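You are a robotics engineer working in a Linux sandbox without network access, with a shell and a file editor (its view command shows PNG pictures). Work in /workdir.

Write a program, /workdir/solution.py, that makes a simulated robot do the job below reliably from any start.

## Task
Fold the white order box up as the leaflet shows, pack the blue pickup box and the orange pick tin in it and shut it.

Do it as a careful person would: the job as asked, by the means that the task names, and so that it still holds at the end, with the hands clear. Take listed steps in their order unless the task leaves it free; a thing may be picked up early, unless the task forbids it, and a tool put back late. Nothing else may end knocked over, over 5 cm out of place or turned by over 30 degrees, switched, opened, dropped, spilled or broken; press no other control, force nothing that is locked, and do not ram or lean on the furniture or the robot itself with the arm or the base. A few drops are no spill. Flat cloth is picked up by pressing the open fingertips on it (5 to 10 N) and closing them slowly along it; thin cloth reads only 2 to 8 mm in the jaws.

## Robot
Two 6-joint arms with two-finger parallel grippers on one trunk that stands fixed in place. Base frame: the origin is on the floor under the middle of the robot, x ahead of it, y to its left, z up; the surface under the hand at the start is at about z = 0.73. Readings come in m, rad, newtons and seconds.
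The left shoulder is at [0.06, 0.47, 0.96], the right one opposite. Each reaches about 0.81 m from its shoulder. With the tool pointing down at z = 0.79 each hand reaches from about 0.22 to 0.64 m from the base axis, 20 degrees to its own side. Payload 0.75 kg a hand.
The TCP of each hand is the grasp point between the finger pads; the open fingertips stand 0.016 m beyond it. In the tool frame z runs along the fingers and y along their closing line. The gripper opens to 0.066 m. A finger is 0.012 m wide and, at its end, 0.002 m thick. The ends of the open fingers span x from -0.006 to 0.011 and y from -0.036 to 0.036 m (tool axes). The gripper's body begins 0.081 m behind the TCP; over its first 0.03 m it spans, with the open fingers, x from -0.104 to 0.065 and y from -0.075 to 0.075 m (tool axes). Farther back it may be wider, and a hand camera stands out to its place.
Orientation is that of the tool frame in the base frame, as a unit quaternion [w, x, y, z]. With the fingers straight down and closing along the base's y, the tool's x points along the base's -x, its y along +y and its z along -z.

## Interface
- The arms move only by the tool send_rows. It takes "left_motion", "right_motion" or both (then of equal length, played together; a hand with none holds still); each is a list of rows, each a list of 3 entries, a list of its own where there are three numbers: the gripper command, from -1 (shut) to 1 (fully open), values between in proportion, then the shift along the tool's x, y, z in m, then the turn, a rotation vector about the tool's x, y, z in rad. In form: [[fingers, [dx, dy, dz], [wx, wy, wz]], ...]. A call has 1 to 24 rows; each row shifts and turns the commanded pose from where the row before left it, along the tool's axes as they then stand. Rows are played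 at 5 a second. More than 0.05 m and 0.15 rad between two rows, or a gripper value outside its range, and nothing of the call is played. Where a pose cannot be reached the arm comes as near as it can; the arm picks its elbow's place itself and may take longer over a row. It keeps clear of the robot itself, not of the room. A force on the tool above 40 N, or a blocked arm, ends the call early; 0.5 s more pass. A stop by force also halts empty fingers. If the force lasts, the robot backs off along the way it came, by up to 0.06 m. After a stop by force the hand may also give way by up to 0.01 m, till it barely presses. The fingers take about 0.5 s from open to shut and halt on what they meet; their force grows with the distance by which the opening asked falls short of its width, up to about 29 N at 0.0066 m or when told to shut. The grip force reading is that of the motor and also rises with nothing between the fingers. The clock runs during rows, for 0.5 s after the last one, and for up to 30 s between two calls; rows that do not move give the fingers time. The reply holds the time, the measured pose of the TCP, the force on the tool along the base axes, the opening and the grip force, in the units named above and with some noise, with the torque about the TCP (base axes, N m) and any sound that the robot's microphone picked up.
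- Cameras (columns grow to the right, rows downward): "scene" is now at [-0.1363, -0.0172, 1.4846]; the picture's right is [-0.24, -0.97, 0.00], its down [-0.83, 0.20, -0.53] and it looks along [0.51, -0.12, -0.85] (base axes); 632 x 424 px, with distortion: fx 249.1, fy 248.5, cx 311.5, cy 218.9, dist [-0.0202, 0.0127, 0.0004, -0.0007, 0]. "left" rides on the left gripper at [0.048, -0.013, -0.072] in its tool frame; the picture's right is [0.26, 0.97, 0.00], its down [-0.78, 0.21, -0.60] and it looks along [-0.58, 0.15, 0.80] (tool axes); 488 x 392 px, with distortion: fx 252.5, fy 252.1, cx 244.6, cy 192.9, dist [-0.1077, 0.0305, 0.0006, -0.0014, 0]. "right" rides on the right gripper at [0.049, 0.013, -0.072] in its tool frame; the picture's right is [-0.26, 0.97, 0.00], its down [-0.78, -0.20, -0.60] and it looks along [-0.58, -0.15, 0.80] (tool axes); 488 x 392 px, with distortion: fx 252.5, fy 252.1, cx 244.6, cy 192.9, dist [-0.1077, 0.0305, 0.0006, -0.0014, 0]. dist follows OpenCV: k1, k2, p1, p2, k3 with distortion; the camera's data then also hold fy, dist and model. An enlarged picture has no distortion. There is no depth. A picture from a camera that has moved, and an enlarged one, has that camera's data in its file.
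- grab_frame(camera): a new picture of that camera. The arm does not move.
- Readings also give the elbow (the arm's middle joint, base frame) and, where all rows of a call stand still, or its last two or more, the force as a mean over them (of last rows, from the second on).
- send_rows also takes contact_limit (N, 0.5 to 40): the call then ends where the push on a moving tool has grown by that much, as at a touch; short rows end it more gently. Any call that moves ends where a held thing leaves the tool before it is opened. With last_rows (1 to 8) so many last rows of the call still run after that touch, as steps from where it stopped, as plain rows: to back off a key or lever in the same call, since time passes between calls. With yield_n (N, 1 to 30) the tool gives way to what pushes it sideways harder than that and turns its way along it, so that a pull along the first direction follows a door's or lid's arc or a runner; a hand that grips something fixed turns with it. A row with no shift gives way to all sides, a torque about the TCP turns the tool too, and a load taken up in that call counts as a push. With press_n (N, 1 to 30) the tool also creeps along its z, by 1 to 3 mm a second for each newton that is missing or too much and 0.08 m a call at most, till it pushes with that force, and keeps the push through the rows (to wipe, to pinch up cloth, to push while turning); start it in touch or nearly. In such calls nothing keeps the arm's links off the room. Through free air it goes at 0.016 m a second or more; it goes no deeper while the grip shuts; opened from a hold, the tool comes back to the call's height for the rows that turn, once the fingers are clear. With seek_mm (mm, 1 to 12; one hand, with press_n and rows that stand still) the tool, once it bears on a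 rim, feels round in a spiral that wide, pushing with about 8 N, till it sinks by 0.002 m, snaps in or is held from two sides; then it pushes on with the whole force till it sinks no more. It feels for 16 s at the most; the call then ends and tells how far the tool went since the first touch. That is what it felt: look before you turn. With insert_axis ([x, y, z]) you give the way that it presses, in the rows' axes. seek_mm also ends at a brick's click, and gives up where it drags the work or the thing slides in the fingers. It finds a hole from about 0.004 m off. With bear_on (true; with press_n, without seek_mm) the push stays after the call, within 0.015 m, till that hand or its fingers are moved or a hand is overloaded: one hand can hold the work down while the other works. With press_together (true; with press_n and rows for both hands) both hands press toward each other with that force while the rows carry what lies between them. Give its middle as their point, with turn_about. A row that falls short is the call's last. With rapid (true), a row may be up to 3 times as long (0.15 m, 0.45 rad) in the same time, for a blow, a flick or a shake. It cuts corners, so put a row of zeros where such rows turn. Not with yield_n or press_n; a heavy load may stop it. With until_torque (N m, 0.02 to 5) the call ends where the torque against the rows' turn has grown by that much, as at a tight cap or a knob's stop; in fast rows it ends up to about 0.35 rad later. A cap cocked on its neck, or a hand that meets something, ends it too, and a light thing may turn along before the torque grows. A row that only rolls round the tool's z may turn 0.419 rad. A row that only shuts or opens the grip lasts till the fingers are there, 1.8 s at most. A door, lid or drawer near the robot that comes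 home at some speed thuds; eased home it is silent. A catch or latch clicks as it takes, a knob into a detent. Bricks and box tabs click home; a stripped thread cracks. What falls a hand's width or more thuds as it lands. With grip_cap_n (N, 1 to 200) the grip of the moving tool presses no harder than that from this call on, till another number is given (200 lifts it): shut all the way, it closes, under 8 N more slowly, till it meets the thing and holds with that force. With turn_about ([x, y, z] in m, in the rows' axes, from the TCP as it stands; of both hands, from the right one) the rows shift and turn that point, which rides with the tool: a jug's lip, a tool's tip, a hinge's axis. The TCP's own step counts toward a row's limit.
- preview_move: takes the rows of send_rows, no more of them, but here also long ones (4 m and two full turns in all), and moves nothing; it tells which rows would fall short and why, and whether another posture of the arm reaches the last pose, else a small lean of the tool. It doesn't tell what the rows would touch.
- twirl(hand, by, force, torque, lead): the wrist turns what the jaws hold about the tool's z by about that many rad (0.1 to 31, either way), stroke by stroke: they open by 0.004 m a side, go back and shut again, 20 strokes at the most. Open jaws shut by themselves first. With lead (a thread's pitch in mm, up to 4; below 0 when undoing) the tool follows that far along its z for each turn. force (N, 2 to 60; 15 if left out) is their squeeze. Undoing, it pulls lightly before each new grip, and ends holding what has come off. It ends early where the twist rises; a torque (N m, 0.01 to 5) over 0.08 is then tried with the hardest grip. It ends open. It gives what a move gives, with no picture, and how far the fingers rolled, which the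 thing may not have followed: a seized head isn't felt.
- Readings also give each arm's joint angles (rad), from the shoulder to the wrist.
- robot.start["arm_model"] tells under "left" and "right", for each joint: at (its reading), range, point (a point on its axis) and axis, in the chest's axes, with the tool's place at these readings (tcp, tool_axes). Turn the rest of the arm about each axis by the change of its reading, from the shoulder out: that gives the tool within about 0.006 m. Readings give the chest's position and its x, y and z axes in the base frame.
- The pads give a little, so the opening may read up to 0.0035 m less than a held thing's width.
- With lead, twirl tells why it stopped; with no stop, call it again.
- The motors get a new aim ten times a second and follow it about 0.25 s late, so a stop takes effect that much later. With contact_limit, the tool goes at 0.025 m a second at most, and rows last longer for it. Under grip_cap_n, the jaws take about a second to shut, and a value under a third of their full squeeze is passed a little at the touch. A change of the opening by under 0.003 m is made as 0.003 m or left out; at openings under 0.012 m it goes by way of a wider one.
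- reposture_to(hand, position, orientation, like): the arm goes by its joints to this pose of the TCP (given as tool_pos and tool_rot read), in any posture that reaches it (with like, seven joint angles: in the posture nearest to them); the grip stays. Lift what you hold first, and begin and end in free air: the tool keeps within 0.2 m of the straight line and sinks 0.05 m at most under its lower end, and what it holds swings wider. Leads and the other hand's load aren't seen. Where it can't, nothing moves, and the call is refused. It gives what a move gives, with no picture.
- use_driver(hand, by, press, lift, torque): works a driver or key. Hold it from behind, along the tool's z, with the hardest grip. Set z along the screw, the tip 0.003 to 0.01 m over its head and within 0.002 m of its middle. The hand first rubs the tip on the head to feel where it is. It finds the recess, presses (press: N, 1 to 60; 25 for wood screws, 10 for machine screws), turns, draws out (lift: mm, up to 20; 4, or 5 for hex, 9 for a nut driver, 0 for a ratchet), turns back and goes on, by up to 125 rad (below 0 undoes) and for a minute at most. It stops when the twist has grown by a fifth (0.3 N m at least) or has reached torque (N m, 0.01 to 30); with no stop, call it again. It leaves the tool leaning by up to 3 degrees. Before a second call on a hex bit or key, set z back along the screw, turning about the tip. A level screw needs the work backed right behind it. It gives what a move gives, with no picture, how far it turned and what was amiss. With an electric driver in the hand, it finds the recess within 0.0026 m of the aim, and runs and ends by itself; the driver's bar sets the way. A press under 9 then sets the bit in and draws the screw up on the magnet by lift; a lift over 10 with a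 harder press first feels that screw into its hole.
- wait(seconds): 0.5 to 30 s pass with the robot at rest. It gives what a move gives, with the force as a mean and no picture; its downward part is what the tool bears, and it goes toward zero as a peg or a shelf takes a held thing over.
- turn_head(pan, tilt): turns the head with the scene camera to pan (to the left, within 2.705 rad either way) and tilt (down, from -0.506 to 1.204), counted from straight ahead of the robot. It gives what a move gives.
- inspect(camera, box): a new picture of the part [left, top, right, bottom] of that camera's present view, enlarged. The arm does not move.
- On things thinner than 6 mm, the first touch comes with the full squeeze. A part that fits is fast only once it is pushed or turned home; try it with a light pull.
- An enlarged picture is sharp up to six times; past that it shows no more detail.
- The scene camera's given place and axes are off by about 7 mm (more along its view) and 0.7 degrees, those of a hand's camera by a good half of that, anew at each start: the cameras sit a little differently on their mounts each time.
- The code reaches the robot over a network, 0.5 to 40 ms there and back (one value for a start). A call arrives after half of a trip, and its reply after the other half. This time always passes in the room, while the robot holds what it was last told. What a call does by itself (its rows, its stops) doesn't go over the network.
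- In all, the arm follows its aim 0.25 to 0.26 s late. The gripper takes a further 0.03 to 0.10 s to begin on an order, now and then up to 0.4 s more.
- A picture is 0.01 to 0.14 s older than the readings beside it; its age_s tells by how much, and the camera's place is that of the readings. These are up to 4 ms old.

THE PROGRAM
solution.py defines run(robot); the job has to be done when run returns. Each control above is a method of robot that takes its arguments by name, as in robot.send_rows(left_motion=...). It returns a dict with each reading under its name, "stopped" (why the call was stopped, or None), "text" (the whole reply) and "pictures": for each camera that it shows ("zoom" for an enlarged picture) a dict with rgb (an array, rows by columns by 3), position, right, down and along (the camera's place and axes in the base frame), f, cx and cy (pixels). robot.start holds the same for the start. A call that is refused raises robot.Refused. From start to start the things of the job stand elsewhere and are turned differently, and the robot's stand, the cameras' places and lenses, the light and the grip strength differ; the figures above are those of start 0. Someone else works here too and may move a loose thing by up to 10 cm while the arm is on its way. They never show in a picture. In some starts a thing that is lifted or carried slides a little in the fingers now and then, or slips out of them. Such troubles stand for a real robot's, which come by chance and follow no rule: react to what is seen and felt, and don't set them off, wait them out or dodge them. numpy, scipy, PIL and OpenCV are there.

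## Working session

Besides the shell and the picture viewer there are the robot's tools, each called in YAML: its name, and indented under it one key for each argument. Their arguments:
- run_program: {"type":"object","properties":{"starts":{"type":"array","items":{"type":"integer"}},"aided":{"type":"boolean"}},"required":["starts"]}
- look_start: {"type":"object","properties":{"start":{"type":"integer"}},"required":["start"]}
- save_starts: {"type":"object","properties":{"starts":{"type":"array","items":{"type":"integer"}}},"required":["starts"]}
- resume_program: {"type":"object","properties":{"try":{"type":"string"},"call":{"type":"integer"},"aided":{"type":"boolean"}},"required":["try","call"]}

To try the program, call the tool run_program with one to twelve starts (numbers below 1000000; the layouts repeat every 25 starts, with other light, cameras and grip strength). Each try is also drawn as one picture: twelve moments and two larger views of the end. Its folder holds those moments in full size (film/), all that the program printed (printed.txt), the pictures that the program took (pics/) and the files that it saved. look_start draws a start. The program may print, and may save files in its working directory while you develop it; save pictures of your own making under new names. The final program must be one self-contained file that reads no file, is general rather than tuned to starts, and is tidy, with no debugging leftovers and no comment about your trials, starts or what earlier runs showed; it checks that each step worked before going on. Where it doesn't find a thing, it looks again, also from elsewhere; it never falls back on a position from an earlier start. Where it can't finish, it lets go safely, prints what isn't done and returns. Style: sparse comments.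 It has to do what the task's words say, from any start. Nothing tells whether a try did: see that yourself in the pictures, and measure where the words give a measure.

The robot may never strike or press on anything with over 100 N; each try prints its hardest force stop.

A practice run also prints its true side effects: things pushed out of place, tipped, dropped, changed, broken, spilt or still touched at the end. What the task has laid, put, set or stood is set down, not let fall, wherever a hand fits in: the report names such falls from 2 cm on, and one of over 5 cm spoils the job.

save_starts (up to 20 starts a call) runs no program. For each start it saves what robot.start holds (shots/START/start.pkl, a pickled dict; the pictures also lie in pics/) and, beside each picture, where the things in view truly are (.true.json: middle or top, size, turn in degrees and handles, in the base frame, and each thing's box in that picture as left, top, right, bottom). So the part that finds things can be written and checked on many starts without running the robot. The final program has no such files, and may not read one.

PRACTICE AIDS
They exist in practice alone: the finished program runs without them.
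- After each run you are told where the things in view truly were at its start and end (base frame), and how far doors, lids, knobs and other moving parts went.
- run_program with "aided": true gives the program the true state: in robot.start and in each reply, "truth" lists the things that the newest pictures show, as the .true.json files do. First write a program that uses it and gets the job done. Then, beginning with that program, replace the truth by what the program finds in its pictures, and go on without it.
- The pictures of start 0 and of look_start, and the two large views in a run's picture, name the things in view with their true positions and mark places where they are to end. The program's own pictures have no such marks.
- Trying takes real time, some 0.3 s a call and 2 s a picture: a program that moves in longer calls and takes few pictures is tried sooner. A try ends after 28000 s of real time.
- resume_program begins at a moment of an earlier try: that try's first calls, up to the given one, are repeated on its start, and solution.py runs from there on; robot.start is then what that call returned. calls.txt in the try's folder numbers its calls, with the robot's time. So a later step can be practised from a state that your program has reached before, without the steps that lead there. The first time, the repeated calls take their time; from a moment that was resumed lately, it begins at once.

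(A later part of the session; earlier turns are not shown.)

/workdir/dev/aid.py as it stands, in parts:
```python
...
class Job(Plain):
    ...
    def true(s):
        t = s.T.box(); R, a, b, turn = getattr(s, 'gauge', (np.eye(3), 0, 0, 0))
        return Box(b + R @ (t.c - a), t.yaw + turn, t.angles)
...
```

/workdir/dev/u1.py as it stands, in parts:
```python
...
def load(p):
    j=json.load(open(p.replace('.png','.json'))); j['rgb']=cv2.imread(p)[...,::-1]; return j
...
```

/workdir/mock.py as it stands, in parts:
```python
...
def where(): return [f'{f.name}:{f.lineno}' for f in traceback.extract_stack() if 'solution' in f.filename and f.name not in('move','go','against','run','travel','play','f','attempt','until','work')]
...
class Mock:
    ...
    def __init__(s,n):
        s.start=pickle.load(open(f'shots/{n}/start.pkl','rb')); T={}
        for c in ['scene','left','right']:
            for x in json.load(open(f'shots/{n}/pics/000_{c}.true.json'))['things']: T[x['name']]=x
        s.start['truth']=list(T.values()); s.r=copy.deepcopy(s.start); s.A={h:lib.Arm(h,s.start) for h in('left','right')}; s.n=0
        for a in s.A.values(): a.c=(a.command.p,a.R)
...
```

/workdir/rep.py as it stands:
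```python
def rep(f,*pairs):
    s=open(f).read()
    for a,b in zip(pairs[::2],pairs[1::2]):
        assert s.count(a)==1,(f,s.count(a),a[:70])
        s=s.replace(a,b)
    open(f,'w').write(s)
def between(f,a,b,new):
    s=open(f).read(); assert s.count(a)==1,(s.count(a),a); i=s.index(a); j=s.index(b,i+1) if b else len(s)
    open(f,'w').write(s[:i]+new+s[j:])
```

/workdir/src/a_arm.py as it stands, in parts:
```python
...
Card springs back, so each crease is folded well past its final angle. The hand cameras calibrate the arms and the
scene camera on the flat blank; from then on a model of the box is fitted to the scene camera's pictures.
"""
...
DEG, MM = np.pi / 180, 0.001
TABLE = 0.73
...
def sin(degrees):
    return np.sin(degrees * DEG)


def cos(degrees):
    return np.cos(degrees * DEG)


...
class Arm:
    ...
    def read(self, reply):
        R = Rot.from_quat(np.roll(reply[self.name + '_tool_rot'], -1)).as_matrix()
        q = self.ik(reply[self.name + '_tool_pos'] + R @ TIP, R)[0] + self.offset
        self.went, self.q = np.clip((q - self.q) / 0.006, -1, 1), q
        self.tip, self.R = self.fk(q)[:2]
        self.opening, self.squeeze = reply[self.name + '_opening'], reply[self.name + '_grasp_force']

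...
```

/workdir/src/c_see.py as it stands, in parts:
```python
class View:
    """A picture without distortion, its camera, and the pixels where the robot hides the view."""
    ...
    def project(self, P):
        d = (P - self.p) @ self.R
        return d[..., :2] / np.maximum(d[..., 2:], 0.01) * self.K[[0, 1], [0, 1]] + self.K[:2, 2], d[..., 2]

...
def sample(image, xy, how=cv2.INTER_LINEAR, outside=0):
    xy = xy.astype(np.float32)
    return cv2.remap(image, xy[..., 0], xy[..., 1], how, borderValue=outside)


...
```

View /workdir/v/m.png

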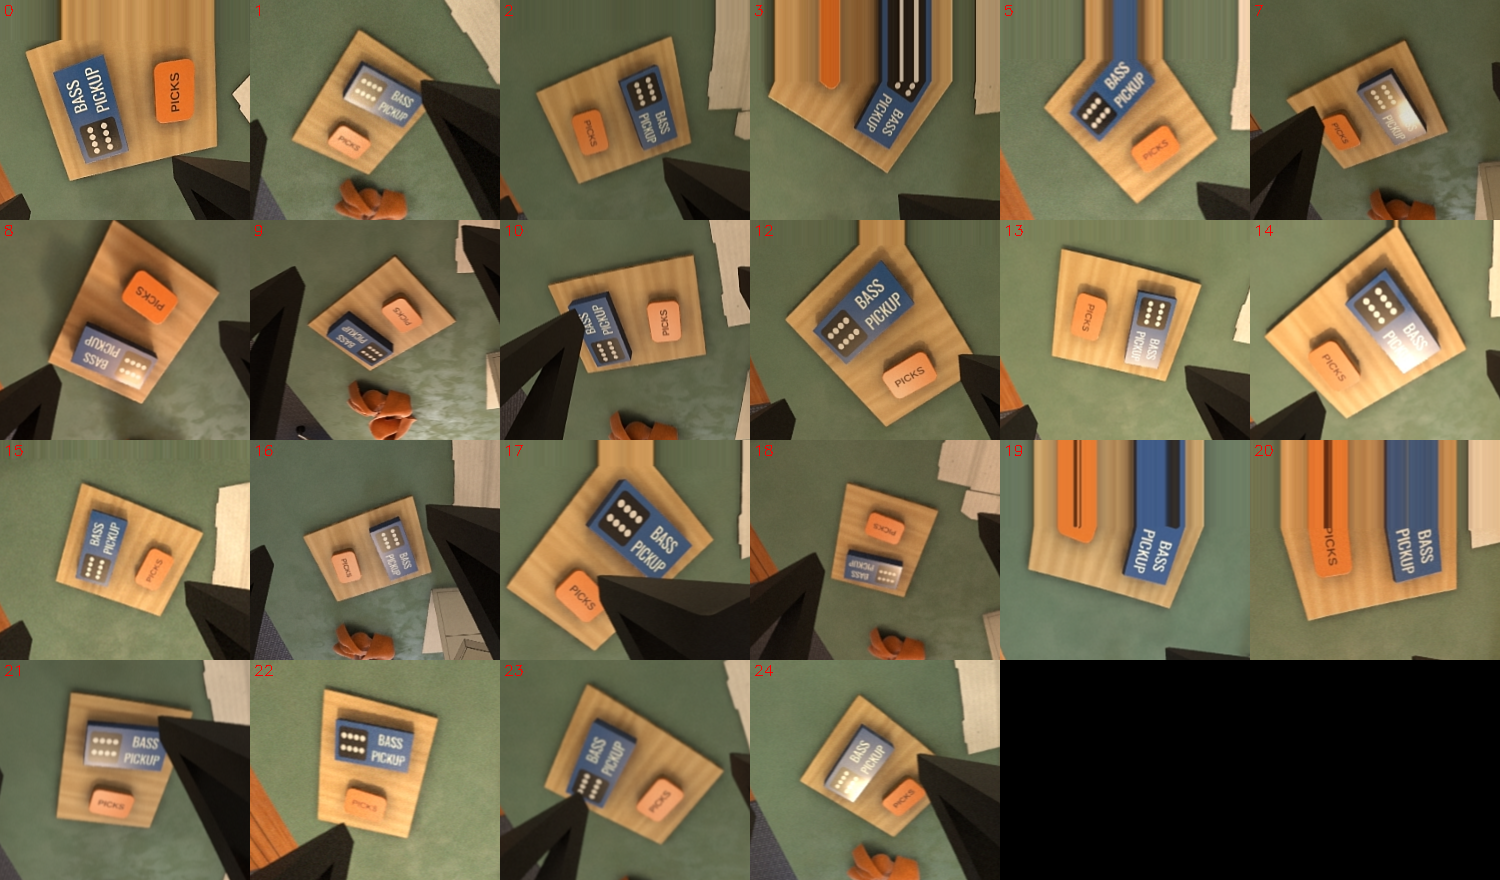

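```bash
cd /workdir
cat > src/c_see2.py <<'EOF'
class Item:
    """A thing to pack: a block (mm), told from what lies round it by a hue, and its spot in the tray (mm)."""

    def __init__(self, name, size, hue, spot):
        self.name, self.size, self.hue, self.spot = name, np.array(size) * MM, np.float32(hue), spot

    def match(self, tints, places, gap):
        """How well the views show each side of the outline, from -1 to 1; a place is the middle of the foot and the yaw."""
        angle, half = places[:, 3:] + np.arange(4) * np.pi / 2, np.resize(self.size[:2], 4)[:, None] / 2
        out = np.stack([np.cos(angle), np.sin(angle), 0 * angle], -1)
        middle, scores = places[:, None, :3] + out * half, []
        spread = (np.cross(Z, out) * half[::-1])[:, :, None] * np.linspace(-0.7, 0.7, 5)[:, None]
        for view, tint in tints:
            top = ((view.p - middle) * out).sum(-1, keepdims=True) < 0
            inner, outer = (sample(tint, view.project((middle + top * self.size[2] * Z + way * out)[:, :, None] + spread)[0].reshape(-1, 20, 2), outside=np.nan)
                            for way in (-gap, gap))
            scores.append(np.nan_to_num(np.tanh((inner - outer) / 0.12)).reshape(-1, 4, 5).mean(2))
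        return np.array(scores)

    def find(self, views, middle, reach):
        """The item's place within reach of the middle, or None."""
        def merit(places, gap):
            scores = self.match(tints, places, gap)
            return scores.max(0).mean(1) + scores.max(0).min(1) + 0.5 * scores.mean((0, 2))
        tints = [(view, np.where(view.hidden, np.nan, view.log @ self.hue)) for view in views]
        xs, ys = (np.arange(m - r, m + r, 0.007) for m, r in zip(middle, np.resize(reach, 2)))
        layers = [np.array(list(itertools.product(xs, ys, [TABLE + 0.006], [yaw * DEG]))) for yaw in range(0, 180, 15)]
        places, scores = np.vstack(layers), np.concatenate([merit(layer, 0.006) for layer in layers])
        steps, found = np.array(list(itertools.product((0, -1, 1), repeat=4))) * [1, 1, 1.5, 25], []
        for _ in range(8):
            place = places[scores.argmax()]
            scores[np.linalg.norm(places[:, :2] - place[:2], axis=1) < 0.02] = -9
            for gap in (5, 5, 4, 4, 3, 3, 2, 2, 2, 1.5, 1.5, 1, 1):
                near = place + steps * gap * MM / 2
                near[:, 2] = np.clip(near[:, 2], TABLE - 0.002, TABLE + 0.012)
                place = near[merit(near, gap * MM).argmax()]
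            found.append(place)
        scores = merit(np.array(found), 0.0015)
        self.scores = np.sort(scores[[np.linalg.norm(p[:2] - found[scores.argmax()][:2]) > 0.04 for p in found]])[-1:].round(2), scores.max().round(2)  #D
        return found[scores.argmax()] if scores.max() > 1.3 else None


GOODS = Item('blue pickup box', (100, 52, 21), (-0.5, 0, 0.5), (-28, -15)), Item('orange pick tin', (59, 41, 17), (1, -1.35, 0.35), (38, -20))


EOF
cat > v/g2.py <<'EOF'
import sys,pickle,glob,json,time
exec(compile(''.join(open(f).read() for f in sorted(glob.glob('src/[a-c]*.py'))),'<s>','exec'))
for n in range(25):
    st=pickle.load(open(f'shots/{n}/start.pkl','rb')); line=f'{n:2d}'
    for cam in ('scene','right'):
        v=View(st['pictures'][cam]); T={t['name']:t for t in json.load(open(f'shots/{n}/pics/000_{cam}.true.json'))['things']}
        if cam=='right': g=v.rgb.max(2); v.hidden=cv2.dilate(cv2.morphologyEx(np.uint8(g<45),cv2.MORPH_OPEN,np.ones((15,15))),np.ones((7,7)))
        for it in GOODS:
            t=T.get(it.name,{}); t0=time.time(); p=it.find([v],(0.48,-0.15),(0.3,0.45)); dt=time.time()-t0
            if 'box' not in t: line+=' | -'+' '*6
            elif p is None: line+=' | none   '
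            else: b=np.array(t['box']); line+=' | %3.0fpx%3.0f'%(np.linalg.norm(v.project(p[:3]+Z*it.size[2]/2)[0]-(b[:2]+b[2:])/2),(p[3]/DEG-t['yaw']+90)%180-90)
            line+=' %.2f/%.2f'%(it.scores[1],it.scores[0][0] if len(it.scores[0]) else 0)
    print(line)
print(dt)
EOF
python v/g2.py
```

```text
 0 | none    0.79/0.40 | none    0.56/0.54 |   3px  1 2.43/0.82 |   6px  1 1.96/0.85
 1 |   2px -0 1.32/0.55 | none    0.68/0.54 |   2px -2 2.01/0.50 | none    0.99/0.77
 2 | none    0.99/0.49 | none    0.74/0.73 |   3px  4 2.39/0.80 |   1px  7 1.62/0.86
 3 | none    1.13/0.48 | none    0.80/0.75 | none    0.82/0.67 | none    0.90/0.90
 4 | none    0.75/0.58 | none    0.68/0.52 | -       0.84/0.66 | -       0.83/0.67
 5 | none    0.99/0.46 | none    0.64/0.58 |   4px  0 1.50/0.69 |   3px  1 1.40/1.03
 6 | none    0.87/0.34 | none    0.65/0.64 | none    0.61/0.51 | -       0.87/0.82
 7 | none    1.14/0.58 | none    0.74/0.59 |   3px -4 1.82/0.56 | none    0.96/0.87
 8 | none    1.17/0.47 | none    0.89/0.87 |   1px -0 2.05/0.52 |   2px -0 1.59/0.86
 9 | none    0.74/0.61 | none    0.65/0.64 |   2px -1 1.81/0.74 | none    1.14/0.84
10 | none    0.83/0.31 | none    0.55/0.49 |   2px -1 1.54/0.52 | none    1.07/0.92
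11 | none    0.80/0.51 | none    0.78/0.63 | -       0.65/0.58 | -       0.48/0.47
12 | none    0.93/0.43 | none    0.56/0.51 |   2px -7 2.45/0.80 | none    0.95/0.83
13 | none    0.81/0.44 | none    0.48/0.46 |   2px -3 2.20/0.73 | none    1.17/0.85
14 | none    0.75/0.59 | none    0.82/0.58 |   3px  1 2.33/0.61 | none    0.90/0.72
15 | none    0.83/0.52 | none    0.55/0.53 |   2px -0 2.26/0.30 | none    0.99/0.81
16 | none    0.76/0.48 | none    0.56/0.50 |   2px -0 1.98/0.49 | none    0.93/0.63
17 | none    1.28/0.35 | none    0.76/0.49 |   6px  1 2.48/0.92 | none    1.03/0.94
18 | none    0.95/0.46 | none    0.79/0.51 |   1px -5 1.91/0.78 | none    1.28/0.72
19 | none    0.88/0.36 | none    0.77/0.56 | none    0.75/0.54 | none    0.88/0.75
20 | none    0.81/0.51 | none    0.69/0.68 | none    0.76/0.60 | none    0.85/0.70
21 | none    1.15/0.51 | none    0.74/0.64 |   1px -3 1.48/0.76 | none    1.13/0.52
22 | none    1.23/0.48 | none    0.99/0.67 |   4px -0 2.41/0.74 | none    0.73/0.68
23 | none    1.17/0.59 | none    0.83/0.57 |   3px -4 1.58/0.75 | none    1.18/0.91
24 | none    0.91/0.41 | none    0.86/0.56 |   3px -1 2.07/0.48 | none    0.98/0.74
0.6396114826202393
```

```bash
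cd /workdir && cat > v/g3.py <<'EOF'
import sys,pickle,glob,json,time
exec(compile(''.join(open(f).read() for f in sorted(glob.glob('src/[a-c]*.py'))),'<s>','exec'))
rows=[]
for ws in ((1,-1.35,0.35),(1,-1,0),(1,-1.6,0.6)):
  tiles=[]
  for n in (1,12,14,22,15,24,13):
    st=pickle.load(open(f'shots/{n}/start.pkl','rb')); v=View(st['pictures']['right']); T={t['name']:t for t in json.load(open(f'shots/{n}/pics/000_right.true.json'))['things']}
    b=np.array(T['orange pick tin']['box']); t=cv2.getRectSubPix(v.log@np.float32(ws),(100,100),tuple(map(float,(b[:2]+b[2:])/2)))
    tiles.append(cv2.resize(cv2.applyColorMap(np.uint8(np.clip((t-np.percentile(t,50)+0.2)/0.6,0,1)*255),cv2.COLORMAP_JET),None,fx=2,fy=2))
  rows.append(np.hstack(tiles))
cv2.imwrite('v/m.png',np.vstack(rows))
EOF
python v/g3.py
```

```text
(no output)
```

View /workdir/v/m.png

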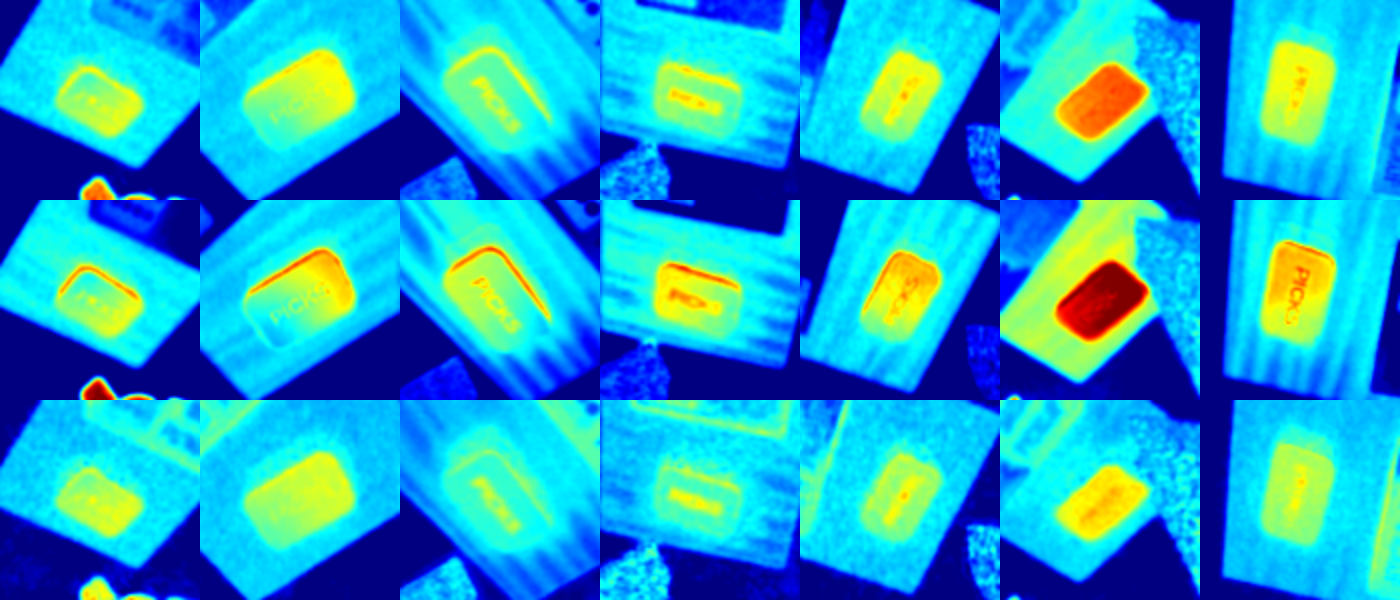

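```bash
cd /workdir && cat > v/p.py <<'EOF'
from rep import *
between('src/c_see2.py',"            inner, outer = (","        return np.array(scores)",'''            P = (middle + top * self.size[2] * Z)[:, :, None] + spread
            way = out[:, :, None] * (gap + view.project(P)[1][..., None] / view.K[0, 0])
            a, b, c, d = (sample(tint, view.project(P + t * way)[0].reshape(-1, 20, 2), outside=np.nan) for t in (-2.5, -1, 1, 2.5))
            scores.append(np.nan_to_num((b - c) / (np.maximum(np.abs(a - d), np.abs(b - c)) + 0.03)).reshape(-1, 4, 5).mean(2))
''')
rep('src/c_see2.py',"merit(layer, 0.006)","merit(layer, 0.005)","(5, 5, 4, 4, 3, 3, 2, 2, 2, 1.5, 1.5, 1, 1)","(5, 4, 4, 3, 3, 2, 2, 2, 1.5, 1.5, 1, 1, 0.5)","found), 0.0015)","found), 0.001)","> 1.3 else","> 1.0 else")
EOF
PYTHONPATH=. python v/p.py; python v/g2.py
```

```text
 0 |   1px  2 1.36/0.79 |   2px -3 1.18/0.93 |   3px  1 2.04/0.73 | none    0.98/0.76
 1 |   2px -1 1.45/0.92 |   3px  6 1.13/0.89 |   2px -1 1.47/0.62 |   1px -1 1.39/0.99
 2 |   2px  2 1.46/0.86 |   2px -1 1.20/1.19 |   2px  5 1.66/0.66 |   1px  7 1.52/0.99
 3 |   1px -0 1.47/1.23 |   1px -5 1.24/0.99 | none    0.70/0.66 | 255px-11 1.13/1.07
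 4 |   2px -5 1.22/1.18 |  61px 48 1.12/1.04 | -       0.92/0.57 | -       0.98/0.71
 5 |   3px  0 1.53/0.90 |   5px-83 1.20/1.12 | none    0.94/0.58 |   2px -1 1.61/0.82
 6 |   2px -2 1.43/0.78 |  96px 79 1.21/1.20 | none    0.75/0.68 | -       0.87/0.86
 7 |   2px  2 1.32/1.12 |   4px 88 1.02/1.01 |   3px -6 1.64/0.69 | none    0.94/0.82
 8 |   2px -5 1.38/0.99 |  31px  8 1.38/1.29 |   2px  0 1.62/0.61 |   2px -1 1.61/0.95
 9 |   2px 16 1.15/1.13 |   1px 11 1.14/1.01 |   1px  0 1.51/0.73 |   2px  2 1.35/0.96
10 |   1px  2 1.36/0.85 |   2px  1 1.15/1.04 |   3px  1 1.20/0.50 |   2px -2 1.37/0.91
11 |   2px  2 1.19/0.93 |  63px-36 1.15/1.13 | -       0.81/0.76 | -       0.66/0.56
12 |   2px -4 1.42/0.65 |   2px -4 1.12/1.05 |   2px -6 2.03/0.60 |   1px -5 1.36/0.81
13 |   2px  1 1.31/0.74 |   1px -4 1.11/1.00 |   2px -2 1.84/0.69 |   3px -0 1.45/0.90
14 |   1px  1 1.28/0.92 |  63px 78 1.34/1.12 |   3px  1 1.87/0.53 | none    0.89/0.86
15 |   2px -0 1.47/0.92 |  14px -3 1.19/1.06 |   2px -0 1.88/0.79 |   0px  2 1.44/0.85
16 |   1px  2 1.35/0.96 |   1px  2 1.18/1.00 |   2px  0 1.75/0.63 |   1px  1 1.38/0.92
17 |   2px  1 1.40/0.96 |   1px  6 1.09/0.96 |   5px  1 1.69/0.81 |   4px  1 1.11/0.99
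18 |   2px -4 1.43/0.94 |  61px-55 1.16/1.13 |   1px -3 1.62/0.84 |   0px -2 1.35/0.83
19 |   1px  1 1.35/0.80 |   1px  6 1.23/1.01 | none    0.62/0.58 | none    0.94/0.94
20 |   2px  4 1.39/0.85 |   1px  5 1.16/1.07 | none    0.64/0.51 | none    0.95/0.94
21 |   1px -1 1.44/0.64 |  67px 28 1.19/1.18 |   0px  0 1.00/0.61 |   3px -0 1.34/0.65
22 |   1px -1 1.39/1.01 |  64px-54 1.09/1.08 |   4px -0 1.74/0.85 |   1px  2 1.19/0.96
23 |   2px  0 1.54/1.10 |   2px -3 1.24/0.97 |   3px -4 1.16/0.73 |   2px -4 1.37/0.85
24 |   2px  1 1.40/0.78 |   1px -1 1.23/0.88 |   3px -1 1.75/0.61 | none    0.84/0.80
1.0963208675384521
```

```bash
cd /workdir && cat > v/p.py <<'EOF'
from rep import *
between('src/c_see2.py',"    def match(","GOODS =",'''    def across(self, view, places, gap):
        """The hue inside and outside the four sides of the outline; a place is the middle of the foot and the yaw."""
        angle, half = places[:, 3:] + np.arange(4) * np.pi / 2, np.resize(self.size[:2], 4)[:, None] / 2
        out = np.stack([np.cos(angle), np.sin(angle), 0 * angle], -1)
        middle = places[:, None, :3] + out * half
        middle[((view.p - middle) * out).sum(-1) < 0] += self.size[2] * Z
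        P = middle[:, :, None] + (np.cross(Z, out) * half[::-1])[:, :, None] * np.linspace(-0.7, 0.7, 5)[:, None]
        way = out[:, :, None] * (gap + view.project(P)[1][..., None] / view.K[0, 0])
        return np.array([sample(view.tint, view.project(P + t * way)[0].reshape(-1, 20, 2), outside=np.nan).reshape(-1, 4, 5) for t in (-2.5, -1, 1, 2.5)])

    def sharpness(self, views, places, gap):
        steps = [(b - c) / (np.maximum(np.abs(a - d), np.abs(b - c)) + 0.03) for a, b, c, d in (self.across(view, places, gap) for view in views)]
        sides = np.nan_to_num(steps).mean(3)
        return sides.max(0).mean(1) + sides.max(0).min(1) + sides.mean((0, 2))

    def proof(self, views, place):
        """The share of the ground round the outline, on its worst side, that has less of the hue than nearly all within."""
        sides = []
        for view in views:
            inner, outer = np.split(self.across(view, place[None], 0.002)[:, 0], 2)
            sides.append((outer < np.percentile(np.nan_to_num(inner, nan=9), 12) - 0.01).mean((0, 2)))
        return (np.max(sides, 0).min() + np.max(sides, 0).mean()) / 2

    def find(self, views, middle, reach):
        """The item's place within reach of the middle, or None."""
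        for view in views:
            view.tint = np.where(view.hidden, np.nan, view.log @ self.hue)
        xs, ys = (np.arange(m - r, m + r, 0.007) for m, r in zip(middle, np.resize(reach, 2)))
        layers = [np.array(list(itertools.product(xs, ys, [TABLE + 0.006], [yaw * DEG]))) for yaw in range(0, 180, 15)]
        places, scores = np.vstack(layers), np.concatenate([self.sharpness(views, layer, 0.005) for layer in layers])
        steps, found = np.array(list(itertools.product((0, -1, 1), repeat=4))) * [1, 1, 1.5, 25], []
        for _ in range(16):
            place = places[scores.argmax()]
            scores[np.linalg.norm((places - place) * [1, 1, 0, 0.03], axis=1) < 0.02] = -9
            for gap in (4, 4, 3, 3, 2, 2, 2, 1.5, 1.5, 1, 1, 0.5):
                near = place + steps * gap * MM / 2
                near[:, 2] = np.clip(near[:, 2], TABLE - 0.002, TABLE + 0.012)
                place = near[self.sharpness(views, near, gap * MM).argmax()]
            found.append(place)
        proofs = np.array([self.proof(views, place) for place in found])
        best = (proofs + 0.4 * self.sharpness(views, np.array(found), 0.001)).argmax()
        self.scores = np.sort(proofs[[np.linalg.norm(p[:2] - found[best][:2]) > 0.04 for p in found]])[-1:].round(2), proofs[best].round(2)  #D
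        return found[best] if proofs[best] > 0.7 else None


''')
EOF
PYTHONPATH=. python v/p.py; python v/g2.py
```

```text
 0 | none    0.62/0.64 |   2px -1 1.00/0.51 |   3px  1 0.94/0.30 |   6px  1 0.88/0.41
 1 |   2px -1 1.00/0.52 |   3px 16 0.80/0.43 |   2px -1 0.88/0.24 |   2px -1 1.00/0.44
 2 |   2px  2 0.81/0.75 |   2px -2 1.00/0.54 |   2px  4 1.00/0.25 |   1px  6 1.00/0.43
 3 | none    0.69/0.55 |   1px -5 1.00/0.57 | none    0.28/0.24 | none    0.49/0.43
 4 | none    0.38/0.39 |   2px -7 0.71/0.72 | -       0.28/0.34 | -       0.43/0.18
 5 | none    0.69/0.46 |   2px -5 1.00/0.43 | none    0.45/0.30 |   2px -1 1.00/0.22
 6 | none    0.69/0.54 |   1px  5 1.00/0.44 | none    0.21/0.28 | -       0.48/0.49
 7 |   2px -1 0.75/0.43 |   1px -1 1.00/0.40 |   3px -6 1.00/0.40 | none    0.66/0.51
 8 |   2px -5 0.75/0.64 |   2px  4 0.86/0.71 |   2px  0 1.00/0.24 |   2px -0 1.00/0.54
 9 | none    0.46/0.40 |   1px 10 0.94/0.62 |   1px -1 1.00/0.22 |   3px  1 1.00/0.28
10 |   1px  1 1.00/0.62 |   2px  1 1.00/0.46 | none    0.56/0.15 |   2px -2 1.00/0.39
11 |   2px  0 0.75/0.40 |   2px  4 1.00/0.30 | -       0.19/0.16 | -       0.25/0.29
12 |   2px  9 0.85/0.26 |   2px -4 1.00/0.51 |   2px -7 1.00/0.24 |   1px -5 0.75/0.40
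13 | none    0.69/0.30 |   1px -2 1.00/0.56 |   2px -3 1.00/0.39 |   3px -1 1.00/0.40
14 |   1px  6 0.94/0.51 | none    0.62/0.52 |   3px  1 1.00/0.29 | none    0.59/0.55
15 | none    0.69/0.44 | none    0.61/0.54 |   2px -0 1.00/0.32 |   1px  2 1.00/0.48
16 | none    0.69/0.71 |   1px  1 1.00/0.46 |   2px -0 1.00/0.48 |   1px  1 1.00/0.55
17 |   2px  1 1.00/0.68 |   2px -2 1.00/0.55 |   5px  1 1.00/0.22 | none    0.70/0.73
18 |   2px  9 0.86/0.39 |   1px -3 1.00/0.92 |   1px -3 1.00/0.35 |   1px -2 1.00/0.54
19 |   1px  8 0.74/0.44 |   1px  7 1.00/0.49 | none    0.25/0.25 | none    0.52/0.41
20 | none    0.69/0.39 |   1px  5 0.94/0.59 | none    0.20/0.25 | none    0.44/0.38
21 |   2px -1 1.00/0.59 |   2px-15 1.00/0.62 | none    0.55/0.25 |   3px -1 1.00/0.25
22 |   1px -1 1.00/0.48 |  73px 19 0.88/0.85 |   4px -0 1.00/0.29 |   1px  2 0.75/0.52
23 |   2px -0 1.00/0.61 |   2px -3 1.00/0.60 | none    0.56/0.20 |   2px -6 1.00/0.54
24 | none    0.51/0.31 |   1px -1 1.00/0.43 |   3px -1 1.00/0.20 | none    0.68/0.39
1.2027440071105957
```

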